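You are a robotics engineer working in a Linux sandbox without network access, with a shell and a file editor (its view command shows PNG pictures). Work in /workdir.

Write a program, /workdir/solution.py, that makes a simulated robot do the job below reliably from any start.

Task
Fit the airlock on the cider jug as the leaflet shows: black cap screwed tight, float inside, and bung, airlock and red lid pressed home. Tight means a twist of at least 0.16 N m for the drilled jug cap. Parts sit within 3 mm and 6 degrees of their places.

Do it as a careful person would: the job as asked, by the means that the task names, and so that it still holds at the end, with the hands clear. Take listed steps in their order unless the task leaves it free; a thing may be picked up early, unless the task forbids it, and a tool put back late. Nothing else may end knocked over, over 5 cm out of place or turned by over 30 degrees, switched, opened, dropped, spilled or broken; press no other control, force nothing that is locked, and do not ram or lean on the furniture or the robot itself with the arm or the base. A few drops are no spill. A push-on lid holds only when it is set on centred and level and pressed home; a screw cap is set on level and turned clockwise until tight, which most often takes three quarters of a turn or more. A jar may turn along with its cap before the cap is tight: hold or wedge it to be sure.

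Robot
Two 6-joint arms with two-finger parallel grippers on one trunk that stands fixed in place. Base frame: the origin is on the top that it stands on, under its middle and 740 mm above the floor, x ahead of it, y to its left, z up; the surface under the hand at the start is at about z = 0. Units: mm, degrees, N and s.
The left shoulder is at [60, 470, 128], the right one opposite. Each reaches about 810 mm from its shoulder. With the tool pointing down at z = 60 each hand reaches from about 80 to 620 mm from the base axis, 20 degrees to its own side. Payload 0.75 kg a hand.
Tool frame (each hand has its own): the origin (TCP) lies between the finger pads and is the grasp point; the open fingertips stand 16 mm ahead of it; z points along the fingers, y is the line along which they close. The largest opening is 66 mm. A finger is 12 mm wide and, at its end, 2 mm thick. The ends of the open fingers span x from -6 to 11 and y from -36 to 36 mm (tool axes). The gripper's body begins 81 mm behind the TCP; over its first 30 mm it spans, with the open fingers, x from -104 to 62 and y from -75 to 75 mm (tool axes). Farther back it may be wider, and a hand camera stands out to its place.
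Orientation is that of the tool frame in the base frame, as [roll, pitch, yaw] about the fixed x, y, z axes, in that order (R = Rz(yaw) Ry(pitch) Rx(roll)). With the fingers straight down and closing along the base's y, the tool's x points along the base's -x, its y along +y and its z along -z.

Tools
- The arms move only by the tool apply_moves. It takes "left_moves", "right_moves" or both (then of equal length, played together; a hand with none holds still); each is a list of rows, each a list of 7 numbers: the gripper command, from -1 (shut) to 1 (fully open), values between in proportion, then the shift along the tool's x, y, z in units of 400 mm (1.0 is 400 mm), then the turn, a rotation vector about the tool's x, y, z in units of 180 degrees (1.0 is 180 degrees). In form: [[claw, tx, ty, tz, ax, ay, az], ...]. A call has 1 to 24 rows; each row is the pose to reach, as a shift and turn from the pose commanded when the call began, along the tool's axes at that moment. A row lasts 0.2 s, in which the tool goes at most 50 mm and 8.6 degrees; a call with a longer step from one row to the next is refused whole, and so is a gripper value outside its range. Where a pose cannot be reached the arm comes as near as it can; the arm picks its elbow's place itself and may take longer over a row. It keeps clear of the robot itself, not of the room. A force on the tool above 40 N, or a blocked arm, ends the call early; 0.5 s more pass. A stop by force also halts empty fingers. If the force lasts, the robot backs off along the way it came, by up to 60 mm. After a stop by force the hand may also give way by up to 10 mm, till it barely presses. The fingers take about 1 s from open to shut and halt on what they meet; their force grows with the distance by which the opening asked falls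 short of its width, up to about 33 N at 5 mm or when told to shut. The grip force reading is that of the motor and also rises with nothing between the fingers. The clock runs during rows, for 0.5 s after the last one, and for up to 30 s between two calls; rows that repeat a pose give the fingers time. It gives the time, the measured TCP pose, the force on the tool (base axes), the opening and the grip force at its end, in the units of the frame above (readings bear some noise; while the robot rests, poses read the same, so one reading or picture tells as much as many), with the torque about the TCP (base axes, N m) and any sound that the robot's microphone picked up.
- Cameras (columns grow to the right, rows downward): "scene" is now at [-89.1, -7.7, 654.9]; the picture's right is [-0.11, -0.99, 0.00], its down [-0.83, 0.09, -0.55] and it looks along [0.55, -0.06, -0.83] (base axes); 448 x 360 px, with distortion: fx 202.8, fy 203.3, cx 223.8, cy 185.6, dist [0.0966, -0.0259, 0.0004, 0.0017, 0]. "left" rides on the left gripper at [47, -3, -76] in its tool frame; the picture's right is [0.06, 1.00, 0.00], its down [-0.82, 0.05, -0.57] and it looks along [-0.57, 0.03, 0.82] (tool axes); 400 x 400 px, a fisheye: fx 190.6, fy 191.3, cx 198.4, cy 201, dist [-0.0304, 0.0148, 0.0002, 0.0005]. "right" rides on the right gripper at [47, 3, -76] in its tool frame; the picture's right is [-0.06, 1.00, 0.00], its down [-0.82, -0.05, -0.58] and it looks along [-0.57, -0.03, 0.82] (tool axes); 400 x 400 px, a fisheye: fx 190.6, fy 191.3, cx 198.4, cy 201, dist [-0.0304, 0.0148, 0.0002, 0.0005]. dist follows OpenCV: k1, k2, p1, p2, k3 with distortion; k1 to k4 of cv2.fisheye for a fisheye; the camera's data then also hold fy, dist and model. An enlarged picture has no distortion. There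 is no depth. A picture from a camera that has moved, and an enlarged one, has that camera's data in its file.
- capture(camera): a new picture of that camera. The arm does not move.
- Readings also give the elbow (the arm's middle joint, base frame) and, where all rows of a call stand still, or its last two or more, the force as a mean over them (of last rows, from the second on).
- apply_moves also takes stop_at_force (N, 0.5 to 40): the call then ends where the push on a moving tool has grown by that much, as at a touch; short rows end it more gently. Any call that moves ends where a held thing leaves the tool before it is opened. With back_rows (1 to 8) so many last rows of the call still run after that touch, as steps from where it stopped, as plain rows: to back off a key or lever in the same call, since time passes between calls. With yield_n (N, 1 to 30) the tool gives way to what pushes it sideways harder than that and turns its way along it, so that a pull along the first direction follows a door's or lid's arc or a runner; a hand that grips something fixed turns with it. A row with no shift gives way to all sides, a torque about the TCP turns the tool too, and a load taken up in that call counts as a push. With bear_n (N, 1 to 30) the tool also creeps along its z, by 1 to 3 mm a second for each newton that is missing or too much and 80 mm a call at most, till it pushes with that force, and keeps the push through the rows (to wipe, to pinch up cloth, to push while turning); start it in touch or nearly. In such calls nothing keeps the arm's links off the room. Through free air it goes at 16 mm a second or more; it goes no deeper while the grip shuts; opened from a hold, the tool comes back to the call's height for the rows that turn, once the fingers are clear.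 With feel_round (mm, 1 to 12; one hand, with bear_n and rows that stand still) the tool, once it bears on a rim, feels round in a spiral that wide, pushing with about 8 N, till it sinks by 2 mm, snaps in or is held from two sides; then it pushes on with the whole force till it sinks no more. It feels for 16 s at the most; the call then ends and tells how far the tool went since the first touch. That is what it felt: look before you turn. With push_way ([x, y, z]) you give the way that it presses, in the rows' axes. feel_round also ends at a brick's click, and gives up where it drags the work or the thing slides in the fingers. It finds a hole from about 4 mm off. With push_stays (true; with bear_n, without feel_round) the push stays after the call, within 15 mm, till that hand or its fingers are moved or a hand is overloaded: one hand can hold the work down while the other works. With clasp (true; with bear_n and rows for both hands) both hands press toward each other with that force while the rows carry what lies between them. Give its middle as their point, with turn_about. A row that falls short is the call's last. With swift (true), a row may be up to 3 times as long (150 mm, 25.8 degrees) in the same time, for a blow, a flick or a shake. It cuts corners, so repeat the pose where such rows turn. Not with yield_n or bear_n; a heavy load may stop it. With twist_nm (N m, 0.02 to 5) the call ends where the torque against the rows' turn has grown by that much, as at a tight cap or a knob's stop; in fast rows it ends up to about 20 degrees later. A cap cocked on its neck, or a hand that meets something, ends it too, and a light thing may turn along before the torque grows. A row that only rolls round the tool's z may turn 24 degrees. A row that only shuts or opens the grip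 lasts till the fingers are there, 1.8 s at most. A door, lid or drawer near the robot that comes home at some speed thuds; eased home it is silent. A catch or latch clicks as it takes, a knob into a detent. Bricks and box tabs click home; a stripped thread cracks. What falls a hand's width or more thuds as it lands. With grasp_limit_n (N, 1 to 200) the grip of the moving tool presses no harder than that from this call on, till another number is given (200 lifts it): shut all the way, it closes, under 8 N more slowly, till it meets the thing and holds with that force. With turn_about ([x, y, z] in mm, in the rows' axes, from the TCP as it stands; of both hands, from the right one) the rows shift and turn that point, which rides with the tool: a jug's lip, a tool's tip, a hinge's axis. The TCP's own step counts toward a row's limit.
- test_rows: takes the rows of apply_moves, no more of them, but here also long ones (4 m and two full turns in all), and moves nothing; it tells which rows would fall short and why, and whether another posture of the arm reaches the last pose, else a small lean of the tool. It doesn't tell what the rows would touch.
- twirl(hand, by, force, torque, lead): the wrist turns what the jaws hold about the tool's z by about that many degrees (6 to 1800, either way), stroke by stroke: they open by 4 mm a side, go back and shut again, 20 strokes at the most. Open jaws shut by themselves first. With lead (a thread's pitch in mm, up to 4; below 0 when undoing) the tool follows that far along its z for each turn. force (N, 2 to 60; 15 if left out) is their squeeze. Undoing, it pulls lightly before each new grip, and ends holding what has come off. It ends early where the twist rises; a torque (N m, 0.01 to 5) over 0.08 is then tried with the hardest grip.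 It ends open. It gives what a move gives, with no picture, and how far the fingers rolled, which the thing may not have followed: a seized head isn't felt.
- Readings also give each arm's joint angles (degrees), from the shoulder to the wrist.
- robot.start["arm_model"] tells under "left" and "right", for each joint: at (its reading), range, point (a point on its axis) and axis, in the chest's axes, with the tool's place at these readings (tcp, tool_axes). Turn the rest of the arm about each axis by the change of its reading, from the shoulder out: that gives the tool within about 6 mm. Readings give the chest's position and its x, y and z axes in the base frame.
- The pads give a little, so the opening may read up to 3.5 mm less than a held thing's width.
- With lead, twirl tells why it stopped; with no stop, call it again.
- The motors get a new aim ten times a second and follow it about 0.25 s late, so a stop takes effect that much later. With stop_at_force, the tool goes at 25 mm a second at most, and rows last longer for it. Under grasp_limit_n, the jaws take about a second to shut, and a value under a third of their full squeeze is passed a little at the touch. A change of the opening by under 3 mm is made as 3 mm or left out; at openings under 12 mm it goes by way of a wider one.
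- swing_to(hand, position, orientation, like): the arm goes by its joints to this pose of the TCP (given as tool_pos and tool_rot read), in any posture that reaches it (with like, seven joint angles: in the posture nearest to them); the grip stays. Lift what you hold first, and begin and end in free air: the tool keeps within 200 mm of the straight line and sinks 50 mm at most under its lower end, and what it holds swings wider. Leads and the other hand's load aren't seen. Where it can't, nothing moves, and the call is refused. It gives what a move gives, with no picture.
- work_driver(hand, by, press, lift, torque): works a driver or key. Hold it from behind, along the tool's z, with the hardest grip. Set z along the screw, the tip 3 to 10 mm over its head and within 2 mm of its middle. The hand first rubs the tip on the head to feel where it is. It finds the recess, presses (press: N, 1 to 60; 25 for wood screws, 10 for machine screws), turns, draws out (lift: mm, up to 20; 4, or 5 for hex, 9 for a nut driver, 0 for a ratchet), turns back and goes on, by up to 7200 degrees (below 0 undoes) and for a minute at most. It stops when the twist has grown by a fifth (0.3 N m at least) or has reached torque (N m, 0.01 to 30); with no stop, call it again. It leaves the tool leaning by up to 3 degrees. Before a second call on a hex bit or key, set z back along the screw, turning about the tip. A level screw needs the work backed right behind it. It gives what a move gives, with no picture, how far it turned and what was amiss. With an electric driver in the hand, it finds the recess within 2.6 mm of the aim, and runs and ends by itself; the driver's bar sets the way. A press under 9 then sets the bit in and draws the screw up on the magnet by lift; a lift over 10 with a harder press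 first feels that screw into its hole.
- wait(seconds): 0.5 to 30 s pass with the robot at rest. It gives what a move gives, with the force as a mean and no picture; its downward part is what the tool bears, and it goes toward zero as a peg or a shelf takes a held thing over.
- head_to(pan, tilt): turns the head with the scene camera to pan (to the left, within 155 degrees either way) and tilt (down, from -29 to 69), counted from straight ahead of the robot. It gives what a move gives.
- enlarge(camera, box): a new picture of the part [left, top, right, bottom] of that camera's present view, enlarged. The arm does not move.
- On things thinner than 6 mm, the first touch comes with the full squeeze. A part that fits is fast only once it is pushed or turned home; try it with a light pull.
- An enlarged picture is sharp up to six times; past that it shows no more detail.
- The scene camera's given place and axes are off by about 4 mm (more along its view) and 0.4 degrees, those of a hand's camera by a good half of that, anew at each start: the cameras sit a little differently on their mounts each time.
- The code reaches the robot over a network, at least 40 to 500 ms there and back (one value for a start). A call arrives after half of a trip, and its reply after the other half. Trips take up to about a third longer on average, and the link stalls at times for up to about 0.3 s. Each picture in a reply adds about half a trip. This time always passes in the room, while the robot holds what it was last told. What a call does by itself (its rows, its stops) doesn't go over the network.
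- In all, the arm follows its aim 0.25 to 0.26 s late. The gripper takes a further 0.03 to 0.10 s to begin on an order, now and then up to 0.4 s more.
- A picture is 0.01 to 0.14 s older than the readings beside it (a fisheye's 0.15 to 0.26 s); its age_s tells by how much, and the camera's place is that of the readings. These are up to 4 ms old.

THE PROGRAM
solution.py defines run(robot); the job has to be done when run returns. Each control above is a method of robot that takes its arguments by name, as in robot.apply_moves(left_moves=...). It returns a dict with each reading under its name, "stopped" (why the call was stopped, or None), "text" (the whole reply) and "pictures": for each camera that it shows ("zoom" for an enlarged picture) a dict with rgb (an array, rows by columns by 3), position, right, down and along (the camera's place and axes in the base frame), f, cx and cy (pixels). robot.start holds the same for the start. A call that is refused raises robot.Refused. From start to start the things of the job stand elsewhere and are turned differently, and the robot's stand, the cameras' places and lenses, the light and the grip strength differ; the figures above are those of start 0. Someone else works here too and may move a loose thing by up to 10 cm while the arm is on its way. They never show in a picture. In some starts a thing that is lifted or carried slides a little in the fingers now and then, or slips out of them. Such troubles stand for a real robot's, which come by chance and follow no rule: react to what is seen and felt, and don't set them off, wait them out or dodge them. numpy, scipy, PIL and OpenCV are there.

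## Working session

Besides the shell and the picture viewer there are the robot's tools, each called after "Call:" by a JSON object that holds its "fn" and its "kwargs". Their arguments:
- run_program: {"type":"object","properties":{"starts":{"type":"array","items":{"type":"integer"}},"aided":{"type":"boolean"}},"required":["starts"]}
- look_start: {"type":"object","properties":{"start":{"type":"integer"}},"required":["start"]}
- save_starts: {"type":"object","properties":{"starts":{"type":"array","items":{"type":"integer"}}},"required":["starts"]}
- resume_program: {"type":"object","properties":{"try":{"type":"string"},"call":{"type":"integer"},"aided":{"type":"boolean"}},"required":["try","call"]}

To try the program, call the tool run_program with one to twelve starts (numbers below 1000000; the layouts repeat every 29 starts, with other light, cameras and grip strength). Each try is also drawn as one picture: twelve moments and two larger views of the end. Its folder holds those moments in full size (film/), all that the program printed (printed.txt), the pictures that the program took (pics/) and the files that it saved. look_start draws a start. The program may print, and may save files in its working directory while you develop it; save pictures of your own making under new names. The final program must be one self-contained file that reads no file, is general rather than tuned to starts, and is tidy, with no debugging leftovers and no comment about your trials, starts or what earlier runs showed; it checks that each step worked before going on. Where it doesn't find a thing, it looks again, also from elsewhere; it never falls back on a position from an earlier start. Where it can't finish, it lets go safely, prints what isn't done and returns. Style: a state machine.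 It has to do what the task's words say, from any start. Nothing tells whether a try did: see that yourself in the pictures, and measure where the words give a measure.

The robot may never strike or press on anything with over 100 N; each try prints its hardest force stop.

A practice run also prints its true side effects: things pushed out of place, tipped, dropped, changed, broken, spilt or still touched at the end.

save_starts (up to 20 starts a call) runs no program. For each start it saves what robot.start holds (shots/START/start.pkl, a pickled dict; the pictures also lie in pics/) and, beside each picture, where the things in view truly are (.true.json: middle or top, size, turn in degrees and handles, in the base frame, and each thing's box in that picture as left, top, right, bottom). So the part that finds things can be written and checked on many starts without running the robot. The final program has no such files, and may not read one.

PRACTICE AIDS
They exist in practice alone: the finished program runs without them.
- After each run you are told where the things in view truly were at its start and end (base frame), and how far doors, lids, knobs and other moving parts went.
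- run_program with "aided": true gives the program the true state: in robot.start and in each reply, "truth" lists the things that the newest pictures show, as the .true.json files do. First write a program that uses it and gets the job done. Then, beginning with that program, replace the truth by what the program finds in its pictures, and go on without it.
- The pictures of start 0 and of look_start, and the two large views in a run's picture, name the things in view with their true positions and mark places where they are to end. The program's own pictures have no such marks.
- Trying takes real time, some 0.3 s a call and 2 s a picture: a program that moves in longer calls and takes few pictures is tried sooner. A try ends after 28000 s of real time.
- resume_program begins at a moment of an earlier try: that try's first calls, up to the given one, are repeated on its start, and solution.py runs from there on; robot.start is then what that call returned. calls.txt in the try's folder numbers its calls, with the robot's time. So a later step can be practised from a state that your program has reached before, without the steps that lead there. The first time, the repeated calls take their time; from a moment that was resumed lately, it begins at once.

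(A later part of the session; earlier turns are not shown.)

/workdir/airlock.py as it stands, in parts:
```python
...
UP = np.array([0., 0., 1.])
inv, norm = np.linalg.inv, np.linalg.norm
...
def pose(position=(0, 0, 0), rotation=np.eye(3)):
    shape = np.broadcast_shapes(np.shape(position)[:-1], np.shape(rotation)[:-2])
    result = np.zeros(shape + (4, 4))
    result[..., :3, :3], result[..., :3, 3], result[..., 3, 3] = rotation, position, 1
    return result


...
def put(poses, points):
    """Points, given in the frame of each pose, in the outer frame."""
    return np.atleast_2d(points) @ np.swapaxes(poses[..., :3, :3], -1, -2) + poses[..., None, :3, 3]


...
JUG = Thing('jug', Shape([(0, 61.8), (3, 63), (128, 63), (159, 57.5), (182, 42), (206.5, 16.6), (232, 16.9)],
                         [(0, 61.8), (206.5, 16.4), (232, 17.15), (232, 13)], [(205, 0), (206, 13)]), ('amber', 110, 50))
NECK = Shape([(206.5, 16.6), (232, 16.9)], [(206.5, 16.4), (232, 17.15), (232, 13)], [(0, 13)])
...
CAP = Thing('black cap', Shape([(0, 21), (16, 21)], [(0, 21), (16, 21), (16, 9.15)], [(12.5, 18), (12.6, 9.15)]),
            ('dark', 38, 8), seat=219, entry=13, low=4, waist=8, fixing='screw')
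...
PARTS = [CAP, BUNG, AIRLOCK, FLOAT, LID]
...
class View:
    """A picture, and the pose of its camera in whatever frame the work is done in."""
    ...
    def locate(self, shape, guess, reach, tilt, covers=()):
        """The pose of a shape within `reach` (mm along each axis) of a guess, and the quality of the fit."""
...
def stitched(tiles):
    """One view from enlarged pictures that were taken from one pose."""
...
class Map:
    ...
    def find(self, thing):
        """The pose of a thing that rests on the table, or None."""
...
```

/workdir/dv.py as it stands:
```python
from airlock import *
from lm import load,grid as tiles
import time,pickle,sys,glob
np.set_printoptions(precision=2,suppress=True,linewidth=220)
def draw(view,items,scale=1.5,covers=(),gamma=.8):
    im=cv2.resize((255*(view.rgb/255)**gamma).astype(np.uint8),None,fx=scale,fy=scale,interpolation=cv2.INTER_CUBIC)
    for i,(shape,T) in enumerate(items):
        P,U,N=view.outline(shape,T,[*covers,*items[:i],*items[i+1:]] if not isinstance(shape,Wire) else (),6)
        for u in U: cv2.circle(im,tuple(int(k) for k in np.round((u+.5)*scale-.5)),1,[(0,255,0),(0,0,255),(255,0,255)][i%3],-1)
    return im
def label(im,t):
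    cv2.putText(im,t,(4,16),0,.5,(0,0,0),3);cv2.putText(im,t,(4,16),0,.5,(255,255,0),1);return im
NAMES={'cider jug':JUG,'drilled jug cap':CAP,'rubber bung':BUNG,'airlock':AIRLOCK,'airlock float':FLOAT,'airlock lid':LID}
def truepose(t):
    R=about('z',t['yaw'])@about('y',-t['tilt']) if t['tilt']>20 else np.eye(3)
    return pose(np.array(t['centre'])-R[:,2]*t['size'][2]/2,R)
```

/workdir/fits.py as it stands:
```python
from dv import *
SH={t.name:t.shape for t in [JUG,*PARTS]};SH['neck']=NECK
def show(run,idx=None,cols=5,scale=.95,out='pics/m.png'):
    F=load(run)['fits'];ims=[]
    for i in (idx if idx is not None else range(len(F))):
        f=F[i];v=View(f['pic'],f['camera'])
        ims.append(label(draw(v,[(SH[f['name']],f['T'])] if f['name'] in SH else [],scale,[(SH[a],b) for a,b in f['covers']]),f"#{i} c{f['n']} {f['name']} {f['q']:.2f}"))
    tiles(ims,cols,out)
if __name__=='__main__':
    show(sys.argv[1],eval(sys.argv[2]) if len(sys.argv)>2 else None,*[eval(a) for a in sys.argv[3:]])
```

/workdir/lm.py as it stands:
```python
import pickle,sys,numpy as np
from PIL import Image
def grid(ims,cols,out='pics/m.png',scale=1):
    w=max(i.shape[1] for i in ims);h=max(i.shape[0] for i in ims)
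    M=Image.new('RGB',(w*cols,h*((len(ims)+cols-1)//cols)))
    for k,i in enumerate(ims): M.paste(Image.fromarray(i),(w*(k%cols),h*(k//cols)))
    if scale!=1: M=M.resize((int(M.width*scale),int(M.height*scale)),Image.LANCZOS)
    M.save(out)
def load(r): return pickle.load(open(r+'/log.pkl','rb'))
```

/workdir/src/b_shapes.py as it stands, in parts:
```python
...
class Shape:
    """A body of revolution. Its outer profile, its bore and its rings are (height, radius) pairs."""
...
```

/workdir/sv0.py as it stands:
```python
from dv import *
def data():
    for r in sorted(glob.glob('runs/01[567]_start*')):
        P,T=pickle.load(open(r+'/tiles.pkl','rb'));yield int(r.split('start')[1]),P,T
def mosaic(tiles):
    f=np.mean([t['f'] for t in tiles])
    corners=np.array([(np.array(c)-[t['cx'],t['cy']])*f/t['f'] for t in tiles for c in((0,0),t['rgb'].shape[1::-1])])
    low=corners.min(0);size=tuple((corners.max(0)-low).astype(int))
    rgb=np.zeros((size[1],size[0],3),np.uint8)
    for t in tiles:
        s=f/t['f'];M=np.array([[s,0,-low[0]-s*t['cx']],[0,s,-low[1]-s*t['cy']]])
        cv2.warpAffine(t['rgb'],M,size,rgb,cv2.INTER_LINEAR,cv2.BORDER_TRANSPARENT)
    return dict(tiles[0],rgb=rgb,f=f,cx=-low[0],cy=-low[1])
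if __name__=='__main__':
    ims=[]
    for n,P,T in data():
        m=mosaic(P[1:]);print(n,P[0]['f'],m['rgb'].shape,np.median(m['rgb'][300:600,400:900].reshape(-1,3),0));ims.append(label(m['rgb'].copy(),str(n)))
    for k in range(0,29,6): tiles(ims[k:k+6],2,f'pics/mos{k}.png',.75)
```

View /workdir/pics/r1.png

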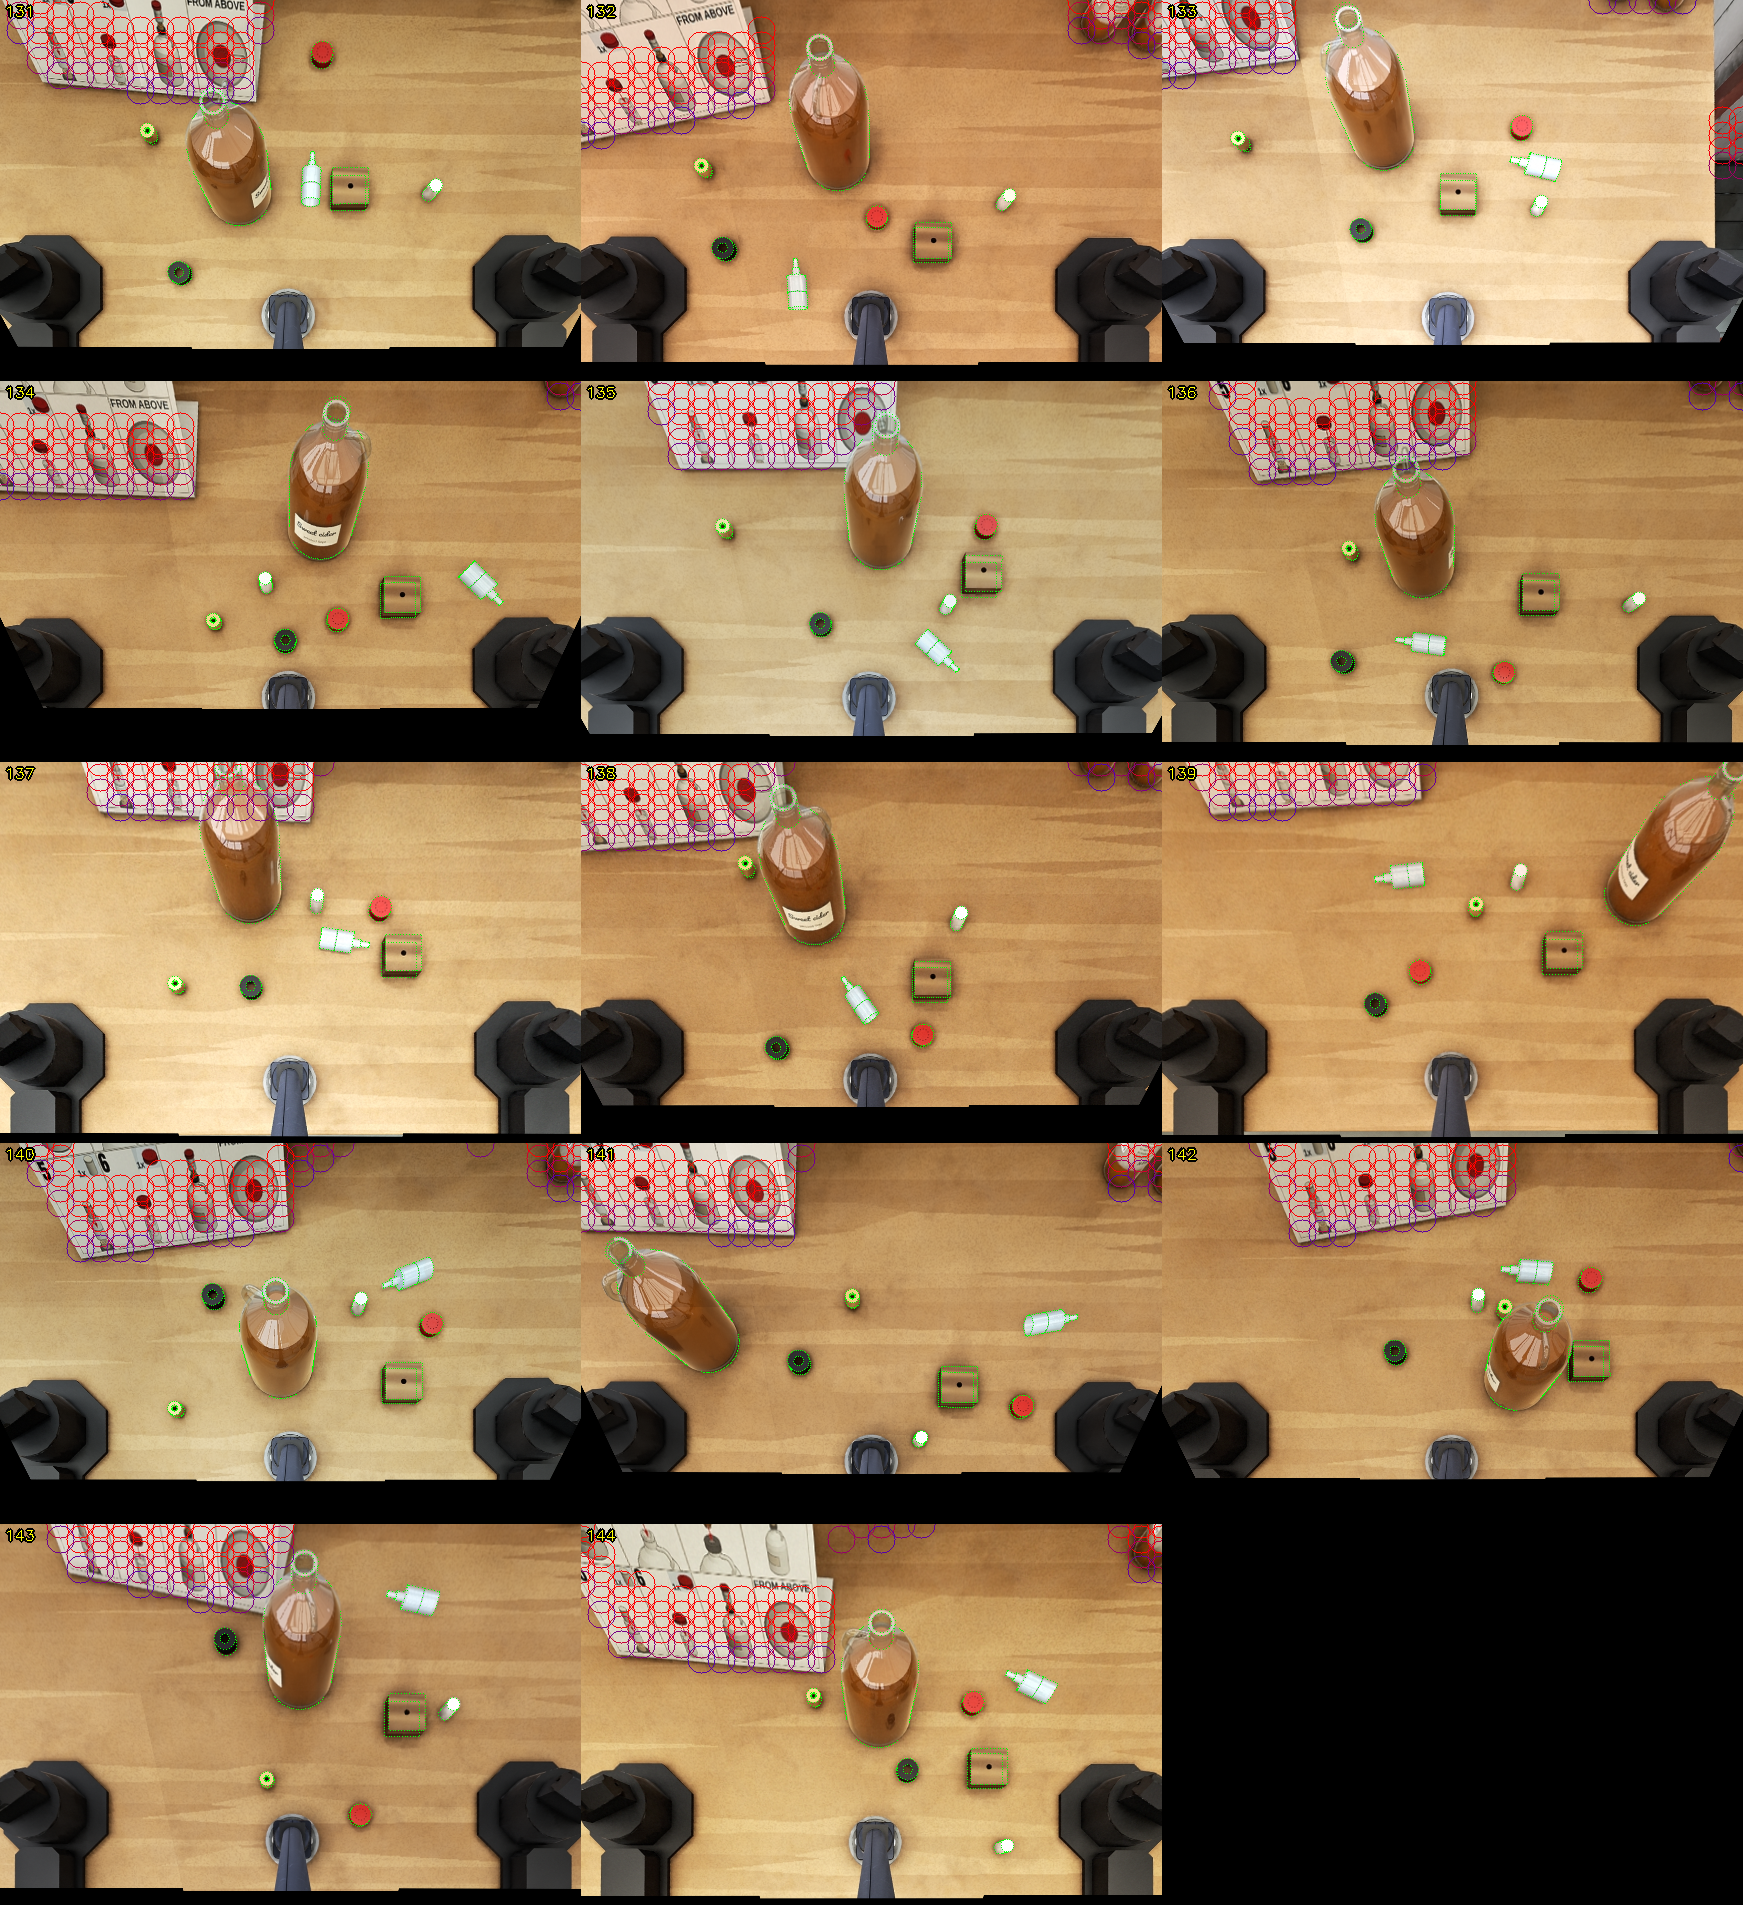

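```bash
cd /workdir && nproc && cat > sv4.py <<'E'
from sv0 import *
from multiprocessing import Pool
cv2.setNumThreads(1)
ORDER=(JUG,AIRLOCK,CAP,LID,FLOAT,BLOCK,BUNG)
def one(a):
    n,P,T=a
    v=stitched(P[1:]);m=Map(v);out=[]
    for th in ORDER:
        w=m.find(th);good=max(f[0] for f in m.log)
        keep=m.taken.copy(),list(m.covers)
        m.find(th);out.append((good,max([f[0] for f in m.log],default=0)));m.taken,m.covers=keep
    return out
with Pool(4) as p: R=np.array(p.map(one,list(data())))
for i,th in enumerate(ORDER): print(th.name,'true',np.sort(R[:,i,0])[:4],'false',np.sort(R[:,i,1])[::-1][:6])
E
time OMP_NUM_THREADS=1 python3 sv4.py
```

```text
2
jug true [0.89 0.92 0.93 0.94] false [0.6  0.57 0.13 0.12 0.12 0.11]
airlock true [1.16 1.19 1.2  1.21] false [0.96 0.96 0.91 0.9  0.88 0.88]
black cap true [1.24 1.27 1.27 1.27] false [0.93 0.92 0.91 0.87 0.87 0.86]
red lid true [1.38 1.4  1.42 1.43] false [0.91 0.88 0.83 0.   0.   0.  ]
float true [1.38 1.4  1.41 1.41] false [1.06 1.02 0.97 0.96 0.95 0.95]
block true [0.75 0.75 0.81 0.83] false [0.81 0.77 0.54 0.53 0.42 0.39]
bung true [1.1  1.12 1.13 1.17] false [0.9  0.89 0.87 0.86 0.86 0.85]
real	2m38.306s
user	5m10.810s
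sys	0m0.622s
```

```bash
cd /workdir && for s in 8 1 3 25; do echo == $s; grep -E "twists|^ +[0-9-]\.|^  *[-0-9. ]+\]?$|seen proud" runs/013_start$s/printed.txt | head -12; done; python3 - <<'E'
from dv import *
L=load('runs/013_start8')['calls']
print([(n,r['heard']) for n,_,k,r in L if 'heard' in r])
print([ (n,nm,list(r.keys())) for n,nm,k,r in L if nm=='enlarge'][:1])
import json
for n in range(116,128):
    P,T=pickle.load(open(f'runs/015_start{n}/tiles.pkl','rb'))
    for f in glob.glob(f'shots/{n%29}/pics/*.true.json'):
        j=json.load(open(f));j=j if isinstance(j,list) else j.get('things',j)
        for t in j:
            if t['name']!='scrumpy bottle' and norm(np.array(t['centre'])-T[t['name']]['centre'])>3: print(n,t['name'],t['centre'],T[t['name']]['centre'])
E
```

```text
== 8
   felt proud 1.3460612543972559 twists [0.14 0.13 0.17 0.19 0.14 0.14 0.21 0.15 0.14 0.1  0.16 0.11 0.11 0.11 0.15 0.13 0.17 0.15 0.11 0.15 0.13 0.12 0.11 0.13 0.1  0.1  0.14 0.15 0.11 0.12 0.13 0.14 0.13 0.09 0.1  0.14 0.15 0.15 0.1  0.13 0.09 0.13 0.09
 0.09 0.07 0.12 0.3  0.77]
   seen proud 1.5737929957780636
   felt proud 0.19128735013288178 twists []
   seen proud 0.921495428349175
   felt proud -1.0594724573285816 twists []
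   seen proud -1.3098457145925124
   felt proud 0 twists []
   seen proud 0
   felt proud -3.5465908689871526 twists []
   seen proud -0.07726358583266801
== 1
   felt proud -2.636622108524733 twists [0.13 0.17 0.12 0.11 0.12 0.13 0.11 0.12 0.15 0.12 0.14 0.13 0.12 0.12 0.14 0.13 0.13 0.12 0.13 0.13 0.14 0.12 0.14 0.1  0.16 0.15 0.14 0.13 0.12 0.1  0.11 0.11 0.15 0.11 0.13 0.15 0.12 0.12 0.1  0.1  0.14 0.13 0.16
 0.14 0.12 0.13 0.12 0.34 0.62]
   seen proud -2.3681172637350016
== 3
   felt proud 5.903803553299184 twists [ 0.18  0.15  0.18  0.21  0.11  0.13  0.13  0.08  0.11  0.12  0.14  0.07  0.11  0.09  0.12  0.    0.15  0.15  0.14  0.    0.12  0.1   0.12  0.04  0.14  0.11  0.18  0.09  0.16  0.16  0.13 -0.04  0.1   0.15  0.13  0.07
  0.12  0.1   0.12  0.06  0.15  0.11  0.13  0.08  0.13  0.14  0.13  0.07  0.14  0.21  0.38  0.6 ]
   seen proud 5.020551701299524
== 25
   felt proud -0.04710063787459262 twists [0.19 0.2  0.21 0.19 0.15 0.18 0.1  0.16 0.1  0.16 0.13 0.15 0.12 0.1  0.14 0.13 0.11 0.15 0.12 0.09 0.13 0.13 0.13 0.11 0.17 0.17 0.15 0.11 0.1  0.12 0.12 0.11 0.13 0.12 0.15 0.15 0.14 0.19 0.14 0.12 0.11 0.13 0.12
 0.1  0.13 0.13 0.19 0.42 0.27 0.57]
   seen proud 0.2919007142203611
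[(156, 'snap'), (217, 'snap'), (294, 'snap')]
[(7, 'enlarge', ['stopped', '3.67 times; it has an f, cx and cy of its own', 'truth'])]
```

```bash
cd /workdir && cut -c1-190 runs/013_start8/printed.txt | grep -v "bear" | head -120
```

```text
> plan     l c12 t11 gap 66.0 F [ 3.4 -0.1  4.6] T [-0.09  0.03  0.11] q [ 29. -35.  95.   0. 105.  -1.]
> pick     r c12 t11 gap 66.0 F [3.8 0.6 4.6] T [ 0.01  0.16 -0.12] q [-30. -35.  95.  -0. 105.   0.]
   fit#0 black cap q=0.92 shift [  9.5 -11.7  -5.2] tilt [-1.1  3.2 -0.1]
   fit#1 black cap q=0.96 shift [-0.2  0.7  0.2] tilt [-0.   0.7 -0. ]
   fit#2 black cap q=0.94 shift [ 0.9  1.5 -0.6] tilt [-0.2  0.6 -0. ]
> carry    r c25 t34 gap 40.8 F [ 0.6  1.4 -6.1] T [ 0.13 -0.07 -0.05] q [ 74.  40.  65. -13.  44.  20.]
   fit#3 neck q=0.76 shift [ 1.8  1.5 -0.4] tilt [-0.2  1.  -0. ]
> set_on   r c27 t37 gap 40.8 F [4.3 7.1 2.1] T [ 0.11 -0.1  -0.11] q [52. -6. 93.  4. 60. -9.] off [-2.9 -0.3 45.1]
   fit#4 black cap q=0.93 shift [-0.  -0.1  0.1] tilt [-0.1  0.1  0. ]
   fit#5 neck q=0.71 shift [ 0.4 -0.3  1. ] tilt [-1. -0. -0.]
   fit#6 neck q=0.67 shift [ 0.1  0.5 -0.4] tilt [ 1.1  0.2 -0. ]
> screw    r c49 t62 gap 40.3 F [-0.8 -3.3 10.8] T [-0.39  0.13 -0.11] q [ 52.  -5.  99.   5.  53. -11.] off [0.2 0.1 7.1]
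> regrip   r c59 t75 gap 62.3 F [ -5.6 -11.5  -6.3] T [ 0.14 -0.01  0.06] q [ 68.  28.  47. -37. 118. 101.]
   fit#7 black cap q=0.89 shift [0.2 0.8 2.1] tilt [ 0.8 -0.3 -0. ]
> screw    r c65 t89 gap 40.9 F [ 2.1  2.3 -0.1] T [-0.05  0.06 -0.05] q [  54.   19.   61.   -1.  103. -166.] off [-0.3 -0.1  8.5]
> regrip   r c90 t124 gap 62.4 F [-6.9 -8.8 -5.9] T [ 0.06 -0.12  0.09] q [ 54.  20.  54.  -1. 108. 163.]
   fit#8 black cap q=0.89 shift [-0.3 -0.   1.3] tilt [ 0.5  0.  -0. ]
> screw    r c96 t140 gap 40.3 F [3.4 3.8 0. ] T [-0.07  0.09 -0.02] q [  54.   19.   62.   -2.  102. -166.] off [-0.1 -0.4  5.1]
> inspect  r c118 t170 gap 62.3 F [-6.8 -8.6 -6.4] T [ 0.07 -0.11 -0.01] q [ 54.  20.  54.  -2. 107. 118.]
   felt proud 1.3460612543972559 twists [0.14 0.13 0.17 0.19 0.14 0.14 0.21 0.15 0.14 0.1  0.16 0.11 0.11 0.11 0.15 0.13 0.17 0.15 0.11 0.15 0.13 0.12 0.11 0.13 0.1  0.1  0.14 0.15 0.11 0.12
 0.09 0.07 0.12 0.3  0.77]
   truth fitted [('er jug', [319.0, -105.0, 116.0], 38.0, 0), ('ug cap', [319.0, -105.0, 227.0], -110.0, 0)]
   fit#9 black cap q=0.89 shift [-0.4  0.1  0.2] tilt [ 0.3  0.  -0. ]
   seen proud 1.5737929957780636
> plan     r c120 t170 gap 62.3 F [-6.8 -8.6 -6.4] T [ 0.07 -0.11 -0.01] q [ 54.  20.  54.  -1. 107. 118.]
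> pick     r c120 t170 gap 62.3 F [-6.8 -8.6 -6.4] T [ 0.07 -0.11 -0.01] q [ 54.  20.  54.  -1. 107. 118.]
   fit#10 bung q=0.89 shift [-1.3 -1.8  1.6] tilt [-0.2 -0.1 -0. ]
   fit#11 bung q=0.85 shift [0.3 0.5 0.7] tilt [ 0.3 -0.  -0. ]
   fit#12 bung q=0.43 shift [-2.5  7.9  3.2] tilt [-2.7 -2.1 -0.1]
> carry    r c132 t189 gap 18.4 F [ 0.2  1.4 -5.1] T [0.12 0.   0.03] q [ 82.  39.  67.  26.  43. -44.] off [-239.8  283.6 -163.3]
   fit#13 black cap q=0.78 shift [1.2 0.7 1.6] tilt [ 0.2 -1.  -0. ]
> set_on   r c134 t194 gap 22.1 F [ 0.1  1.6 -3.9] T [-0.04 -0.09 -0.14] q [ 37.  19.  62.  38. 104. -85.] off [-0.4  0.6 29.3]
   fit#14 bung q=0.77 shift [ 3.8 -6.8 -1.8] tilt [ 3.1  3.  -0.3]
   fit#15 black cap q=0.95 shift [-1.2  0.3 -0.4] tilt [ 0.2 -0.2 -0. ]
   fit#16 black cap q=0.92 shift [ 1.2 -0.2 -0.8] tilt [ 0.2 -0.2 -0. ]
> press    r c152 t213 gap 24.1 F [6.6 9.6 5.1] T [0.   0.12 0.14] q [ 37.  15.  74.  38.  94. -94.] off [-0.6  0.8  1.5]
   !! call 156 ['heard: snap']
> inspect  r c172 t237 gap 47.2 F [-9.  -6.  -5.6] T [ 0.   -0.17  0.03] q [ 37.  15.  68.  38.  98. -90.]
   felt proud 0.19128735013288178 twists []
   truth fitted [('er jug', [319.0, -105.0, 116.0], 38.0, 0), ('r bung', [319.0, -105.0, 238.0], 107.0, 0)]
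   fit#17 bung q=0.79 shift [-0.  -0.5  0.7] tilt [-0.2  0.4 -0. ]
   seen proud 0.921495428349175
> plan     r c174 t237 gap 47.2 F [-9.  -6.  -5.6] T [ 0.   -0.17  0.03] q [ 37.  15.  69.  38.  98. -90.]
> pick     l c174 t237 gap 66.0 F [ 3.4 -0.1  4.6] T [-0.09  0.03  0.11] q [ 29. -35.  95.   0. 105.  -1.]
   fit#18 airlock q=0.90 shift [-2.7 -5.5  6.8] tilt [-1.   0.9 -1.5]
   fit#19 airlock q=0.90 shift [ 1.8  0.7 -0.1] tilt [-0.3  0.3 -0.7]
   fit#20 airlock q=0.82 shift [ 0.7  0.5 -0.7] tilt [ 0.3 -0.4  1.3]
> carry    l c188 t262 gap 34.3 F [-0.4 -0.2 -5. ] T [-0.13 -0.06  0.01] q [-60.  18.  99. -34.  67. -94.] off [-183.7  121.7 -155.1]
   fit#21 bung q=0.86 shift [ 0.6  4.8 -5.6] tilt [ 0.4 -0.8 -0. ]
> set_on   l c190 t267 gap 34.3 F [-1.9  5.2 -1.4] T [0.04 0.17 0.07] q [-71.  20.  58.  25.  45. -31.] off [-1.3 -1.7 57.6]
   fit#22 airlock q=0.78 shift [-0.8  1.1  0.3] tilt [ 3.5 -3.5 -0.1]
   fit#23 bung q=0.85 shift [ 0.6  1.6 -1. ] tilt [ 0.4 -0.4 -0. ]
   fit#24 bung q=0.82 shift [-0.5 -0.1  0.1] tilt [ 0.4 -0.1 -0. ]
> press    l c215 t296 gap 34.2 F [1.2 4.5 5.5] T [ 0.06 -0.01 -0.06] q [-72.  18.  75.  42.  31. -49.] off [ 0.9 -0.1  0.5]
   !! call 217 ['heard: snap']
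> inspect  l c227 t311 gap 56.2 F [-1.   3.3 -4.2] T [-0.16  0.   -0.05] q [-72.  18.  69.  36.  35. -43.]
   felt proud -1.0594724573285816 twists []
   truth fitted [('er jug', [319.0, -105.0, 116.0], 38.0, 0), ('irlock', [319.0, -105.0, 282.0], 121.0, 0)]
   fit#25 airlock q=0.71 shift [ 1.7 -2.  -0.3] tilt [ 0.   0.2 -0. ]
   seen proud -1.3098457145925124
> plan     l c229 t311 gap 56.2 F [-1.   3.3 -4.2] T [-0.16  0.   -0.05] q [-72.  18.  69.  35.  35. -42.]
> pick     r c229 t311 gap 47.2 F [3.8 0.1 5.8] T [0.01 0.19 0.06] q [-30. -35.  95.  -0. 105.  -0.]
   fit#26 float q=0.98 shift [ 2.1 -1.3  2.3] tilt [-1.1 -0.2 -0. ]
   fit#27 float q=0.85 shift [ 0.1  0.2 -0.6] tilt [-0.5  0.  -0. ]
   fit#28 float q=0.90 shift [ 2.2  0.6 -2.4] tilt [ 1.5  0.6 -0. ]
> carry    r c240 t332 gap 23.3 F [ 1.2  1.4 -5.5] T [0.16 0.03 0.08] q [ 99.   5. 119. -49.  61. 105.] off [-190.     6.5 -177.3]
   fit#29 airlock q=0.89 shift [-1.2 -1.4 -0.7] tilt [-0.1 -0.1 -0. ]
> set_on   r c242 t337 gap 23.3 F [-4.6 -5.8 -6.4] T [ 0.05  0.05 -0.05] q [51. -4. 70.  4. 76. -9.] off [-0.3 -1.7 78. ]
   fit#30 float q=0.76 shift [ 0.4  0.2 -0.2] tilt [-0.4  0.3 -0. ]
   fit#31 airlock q=0.91 shift [ 0.3  0.4 -0.2] tilt [ 0.1 -0.1 -0. ]
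   fit#32 airlock q=0.89 shift [ 0.1  0.3 -0.1] tilt [ 0.  -0.1 -0. ]
> let_in   r c255 t351 gap 23.3 F [4.  3.9 4.7] T [-0.09  0.11 -0.03] q [ 51.  -6.  78.   5.  70. -10.] off [-0.8 -0.3 48.9]
> inspect  r c261 t359 gap 44.3 F [-4.4 -4.6 -7.5] T [ 0.11 -0.09  0.07] q [ 51.  -6.  77.   6.  71. -10.]
   felt proud 0 twists []
   truth fitted [('er jug', [318.0, -108.0, 116.0], 36.0, 0), (' float', [316.0, -110.0, 301.0], 75.0, 0)]
   seen proud 0
> plan     r c262 t359 gap 44.3 F [-4.4 -4.6 -7.5] T [ 0.11 -0.09  0.07] q [ 51.  -6.  77.   6.  71. -10.]
> pick     r c262 t359 gap 44.3 F [-4.4 -4.6 -7.5] T [ 0.11 -0.09  0.07] q [ 51.  -6.  77.   6.  71. -10.]
   fit#33 red lid q=0.99 shift [ 3.7 -0.8 -2.3] tilt [ 0.1  0.  -0. ]
   fit#34 red lid q=0.95 shift [0.7 1.  0.3] tilt [ 0.5  0.2 -0. ]
   fit#35 red lid q=0.81 shift [-0.3  0.   1.1] tilt [ 1.8 -0.1 -0. ]
> carry    r c273 t375 gap 40.9 F [-0.1  0.2 -4.5] T [0.13 0.04 0.07] q [106.  -3. 133. -33.  74. 131.] off [-227.7 -122.3 -227. ]
   fit#36 airlock q=0.91 shift [-0.9  0.7  1.4] tilt [ 0.  -0.2 -0. ]
> set_on   r c275 t380 gap 40.9 F [-5.1 -4.9 -6.4] T [ 0.07 -0.09 -0.11] q [52. -3. 71.  4. 78. -9.] off [-2.1 -1.9 40.9]
   fit#37 red lid q=0.78 shift [-0.  -0.3  0.1] tilt [ 0.   0.1 -0. ]
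   fit#38 airlock q=0.89 shift [-0.  -0.6 -0.1] tilt [ 0.  -0.2 -0. ]
   fit#39 airlock q=0.84 shift [ 0.2  0.2 -0.1] tilt [-0.  -0.2 -0. ]
> press    r c292 t399 gap 40.9 F [-3.3 -4.1 -0.4] T [ 0.04  0.   -0.02] q [ 52.  -4.  81.   4.  70. -10.] off [-0.4  0.2  1.4]
   !! call 294 ['heard: snap']
> inspect  r c313 t424 gap 61.7 F [-3.6 -6.  -5.7] T [ 0.1  -0.04  0.09] q [ 52.  -2.  74.   4.  78. -10.]
   felt proud -3.5465908689871526 twists []
   truth fitted [('er jug', [318.0, -108.0, 116.0], 36.0, 0), ('ck lid', [318.0, -108.0, 326.0], 15.0, 0)]
   fit#40 red lid q=0.88 shift [-0.1  0.6  3.5] tilt [-0.   1.6 -0. ]
   seen proud -0.07726358583266801
> plan     r c315 t424 gap 61.7 F [-3.6 -6.  -5.7] T [ 0.1  -0.04  0.09] q [52. -2. 74.  4. 78. -9.]
> finish   r c315 t424 gap 61.7 F [-3.6 -6.  -5.7] T [ 0.1  -0.04  0.09] q [52. -2. 74.  4. 78. -9.]
```

```bash
cd /workdir && cut -c1-170 runs/013_start8/printed.txt | grep -E "bear32|press|heard" | head -60; cat t2.py
```

```text
> press    r c152 t213 gap 24.1 F [6.6 9.6 5.1] T [0.   0.12 0.14] q [ 37.  15.  74.  38.  94. -94.] off [-0.6  0.8  1.5]
  bear32   r c153 t214 gap 24.1 F [-5.4 -0.4  6.6] T [0.01 0.22 0.09] q [ 37.  14.  74.  38.  93. -94.] off [-0.3  1.   1.5]
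  bear32   r c154 t216 gap 24.1 F [-3.   0.4 13.2] T [ 0.05  0.   -0.07] q [ 37.  14.  75.  38.  93. -94.] off [-0.2  1.2  1.4]
  bear32   r c155 t217 gap 24.1 F [-2.6  0.3 20.6] T [ 0.06  0.02 -0.07] q [ 37.  15.  74.  38.  93. -94.] off [-0.3  1.   1.3]
   !! call 156 ['heard: snap']
  bear32   r c156 t218 gap 24.1 F [-1.3 -0.5 26.5] T [ 0.03  0.02 -0.08] q [ 37.  15.  74.  38.  93. -94.] off [-0.7  1.2  0.4]
  bear32   r c157 t219 gap 24.2 F [ 3.4  5.4 35.7] T [-0.18  0.18  0.01] q [ 37.  15.  74.  38.  93. -94.] off [-0.6  1.2  0.3]
  bear32   r c158 t221 gap 24.2 F [-3.1  0.3 29.5] T [-0.1  -0.04 -0.01] q [ 37.  15.  75.  38.  93. -94.] off [-0.6  1.2  0.4]
  bear32   r c159 t222 gap 24.2 F [ 4.2  2.9 35.4] T [-0.25  0.1   0.07] q [ 37.  15.  75.  38.  93. -94.] off [-0.7  1.2  0.3]
  bear32   r c160 t223 gap 24.2 F [ 4.1  2.9 34. ] T [-0.35  0.17  0.27] q [ 37.  14.  75.  38.  93. -94.] off [-0.6  1.3  0.2]
  bear32   r c161 t224 gap 24.2 F [ 0.3  0.9 29.1] T [-0.22  0.23  0.31] q [ 37.  14.  75.  38.  93. -94.] off [-0.6  1.4  0.2]
  bear32   r c162 t225 gap 24.2 F [-4.8 -2.5 29. ] T [0.   0.27 0.26] q [ 37.  15.  75.  38.  93. -94.] off [-0.6  1.4  0.2]
  bear32   r c163 t226 gap 24.2 F [ 0.9  0.7 34.3] T [-0.15  0.13  0.32] q [ 37.  15.  75.  38.  93. -94.] off [-0.6  1.4  0.2]
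  bear32   r c164 t228 gap 24.2 F [-1.7 -1.1 28.9] T [-0.13  0.03  0.12] q [ 37.  14.  75.  38.  93. -94.] off [-0.5  1.4  0.2]
  bear32   r c165 t229 gap 24.2 F [-1.5 -0.4 32.4] T [-0.12  0.15  0.17] q [ 37.  14.  75.  38.  93. -94.] off [-0.5  1.4  0.2]
> press    l c215 t296 gap 34.2 F [1.2 4.5 5.5] T [ 0.06 -0.01 -0.06] q [-72.  18.  75.  42.  31. -49.] off [ 0.9 -0.1  0.5]
  bear32   l c216 t297 gap 34.2 F [ 2.3 -0.3 12.5] T [-0.09 -0.12 -0.03] q [-72.  18.  75.  42.  32. -49.] off [0.7 0.  0.1]
   !! call 217 ['heard: snap']
  bear32   l c217 t298 gap 34.2 F [ 2.6 -4.6 21. ] T [0.17 0.08 0.23] q [-72.  18.  75.  42.  32. -50.] off [ 1.4  0.2 -0.9]
  bear32   l c218 t300 gap 34.2 F [ 1.9  0.  25.7] T [-0.39 -0.11 -0.08] q [-72.  18.  75.  42.  32. -50.] off [ 1.5  0.1 -1.1]
  bear32   l c219 t301 gap 34.2 F [ 1.7 -3.6 30.2] T [-0.32 -0.02  0.31] q [-72.  18.  75.  42.  32. -50.] off [ 1.6  0.1 -1.1]
> press    r c292 t399 gap 40.9 F [-3.3 -4.1 -0.4] T [ 0.04  0.   -0.02] q [ 52.  -4.  81.   4.  70. -10.] off [-0.4  0.2  1.4]
  bear32   r c293 t400 gap 40.9 F [ 1.8  1.6 11.9] T [-0.03  0.06  0.02] q [ 52.  -4.  81.   4.  70. -10.] off [0.1 0.7 0.8]
   !! call 294 ['heard: snap']
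  bear32   r c294 t402 gap 40.9 F [ 0.2 -0.9 14.3] T [ 0.22 -0.28  0.01] q [ 52.  -4.  81.   4.  70. -10.] off [ 0.2 -0.1  0.1]
  bear32   r c295 t403 gap 40.9 F [ 2.6  3.9 27.5] T [ 0.02 -0.09  0.04] q [ 52.  -4.  81.   4.  70. -10.] off [-0.  -0.1  0.1]
  bear32   r c296 t404 gap 40.9 F [ 0.  -2.1 24.5] T [ 0.37 -0.28  0.09] q [ 52.  -4.  81.   4.  70. -10.] off [ 0.3 -0.4 -0.1]
  bear32   r c297 t405 gap 40.9 F [ 2.2  3.  32.2] T [ 0.05 -0.17  0.08] q [ 52.  -4.  81.   4.  70. -10.] off [ 0.2 -0.6 -1.7]
  bear32   r c298 t406 gap 40.8 F [-1.4 -2.4 26.6] T [ 0.44 -0.45  0.02] q [ 52.  -4.  81.   4.  70. -10.] off [ 0.2 -0.6 -2.2]
  bear32   r c299 t408 gap 40.8 F [ 0.  -1.1 30.3] T [ 0.53 -0.52  0.02] q [ 52.  -4.  81.   4.  70. -10.] off [ 0.  -1.  -3.2]
  bear32   r c300 t409 gap 40.8 F [-0.8 -0.2 31.7] T [ 0.51 -0.54  0.  ] q [ 52.  -4.  81.   4.  70. -10.] off [-0.2 -1.  -3.5]
from dev import *
import json
class R:
    Refused=Exception
for s in (range(29) if len(sys.argv)<2 else eval(sys.argv[1])):
    r=R();r.start=pickle.load(open(f'shots/{s}/start.pkl','rb'))
    r.start['truth']=[t for c in('scene','left','right') for t in json.load(open(f'shots/{s}/pics/000_{c}.true.json'))['things']]
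    job=Job(Spy(r));truth_survey(job);out=[];t=time.time()
    for p in PARTS:
        try: job.plan()
        except Trouble: out.append('-------');job.done.append(p);continue
        c=min([w[0] for w in job.direct_ways(job.where[p])],default=np.inf)
        out.append(f'{job.arm.side[0]} {c:4.1f} p{np.degrees(np.arccos(-job.grip[2,2])):.0f} '+('' if job.stopover is None else f'R{job.stopover[:2,3].round()}'))
        if p is CAP:
            for arm in job.arms:
                L=[]
                for pitch in range(0,61,10):
                    costs=awkwardness(arm,job.seat(CAP)@spin(SPINS)@standing_grip(CAP,pitch),35,job.obstacles(CAP),job.wide)
                    L.append(max(np.argmin(np.r_[np.roll(costs[::-1], k + 1) < 2.2, False]) for k in range(36)))
                out[-1]+=f' {arm.side[0]}{10*max(L)}@{10*np.argmax(L)}'
        job.done.append(p)
    print(s,' | '.join(out),round(time.time()-t,1))
```

```bash
cd /workdir && cat > t3.py <<'E'
from dv import *
SH={t.name:t.shape for t in [JUG,*PARTS]};SH['neck']=NECK
SHOULDER=Shape([(190,33.7),(206.5,16.6),(232,16.9)],[(206.5,16.4)])
ims=[]
for r in (8,1,3,25):
    F=load(f'runs/013_start{r}')['fits']
    for i,f in enumerate(F):
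        if f['name']=='black cap' and f['T'][2,3]>200 and f['reach'][0]>=8 and (f['covers'] or f['reach'][0]==8 or i%3==0):
            v=View(f['pic'],f['camera']);cov=[(SH[a],b) for a,b in f['covers']]+[(CAP.shape,f['T'])]
            g=f['T']@pose(-219*UP);out=[]
            for S in (NECK,SHOULDER):
                mid=S.middle
                T,q=v.locate(S,g,(1.5,1.5,9),1,cov);out.append(f"{q:.2f} {put(inv(g)@T,mid*UP)[0,2]-mid:.1f}")
            ims.append(label(draw(v,[(CAP.shape,f['T']),(SHOULDER,T)],.95),f"{r}#{i} "+' | '.join(out)))
tiles(ims,5,'pics/m.png')
E
python3 t3.py
```

```text
(no output)
```

View /workdir/pics/m.png

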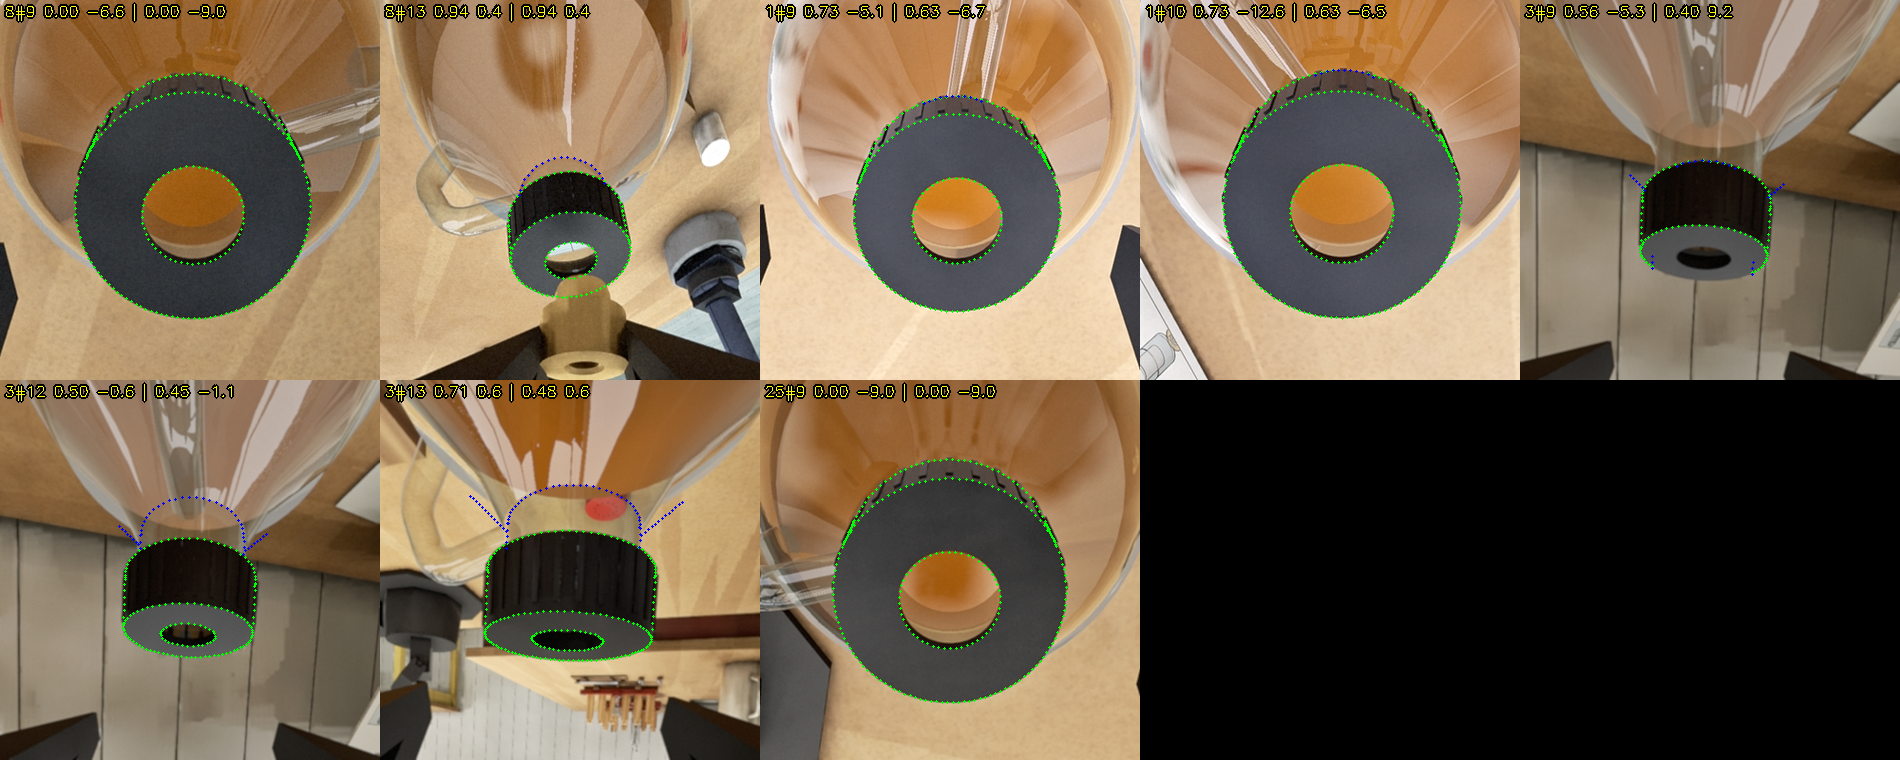

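```bash
cd /workdir && python3 fits.py runs/013_start8 "[25,29,31,36,38,39,40,12]" 4 1.15
```

```text
(no output)
```

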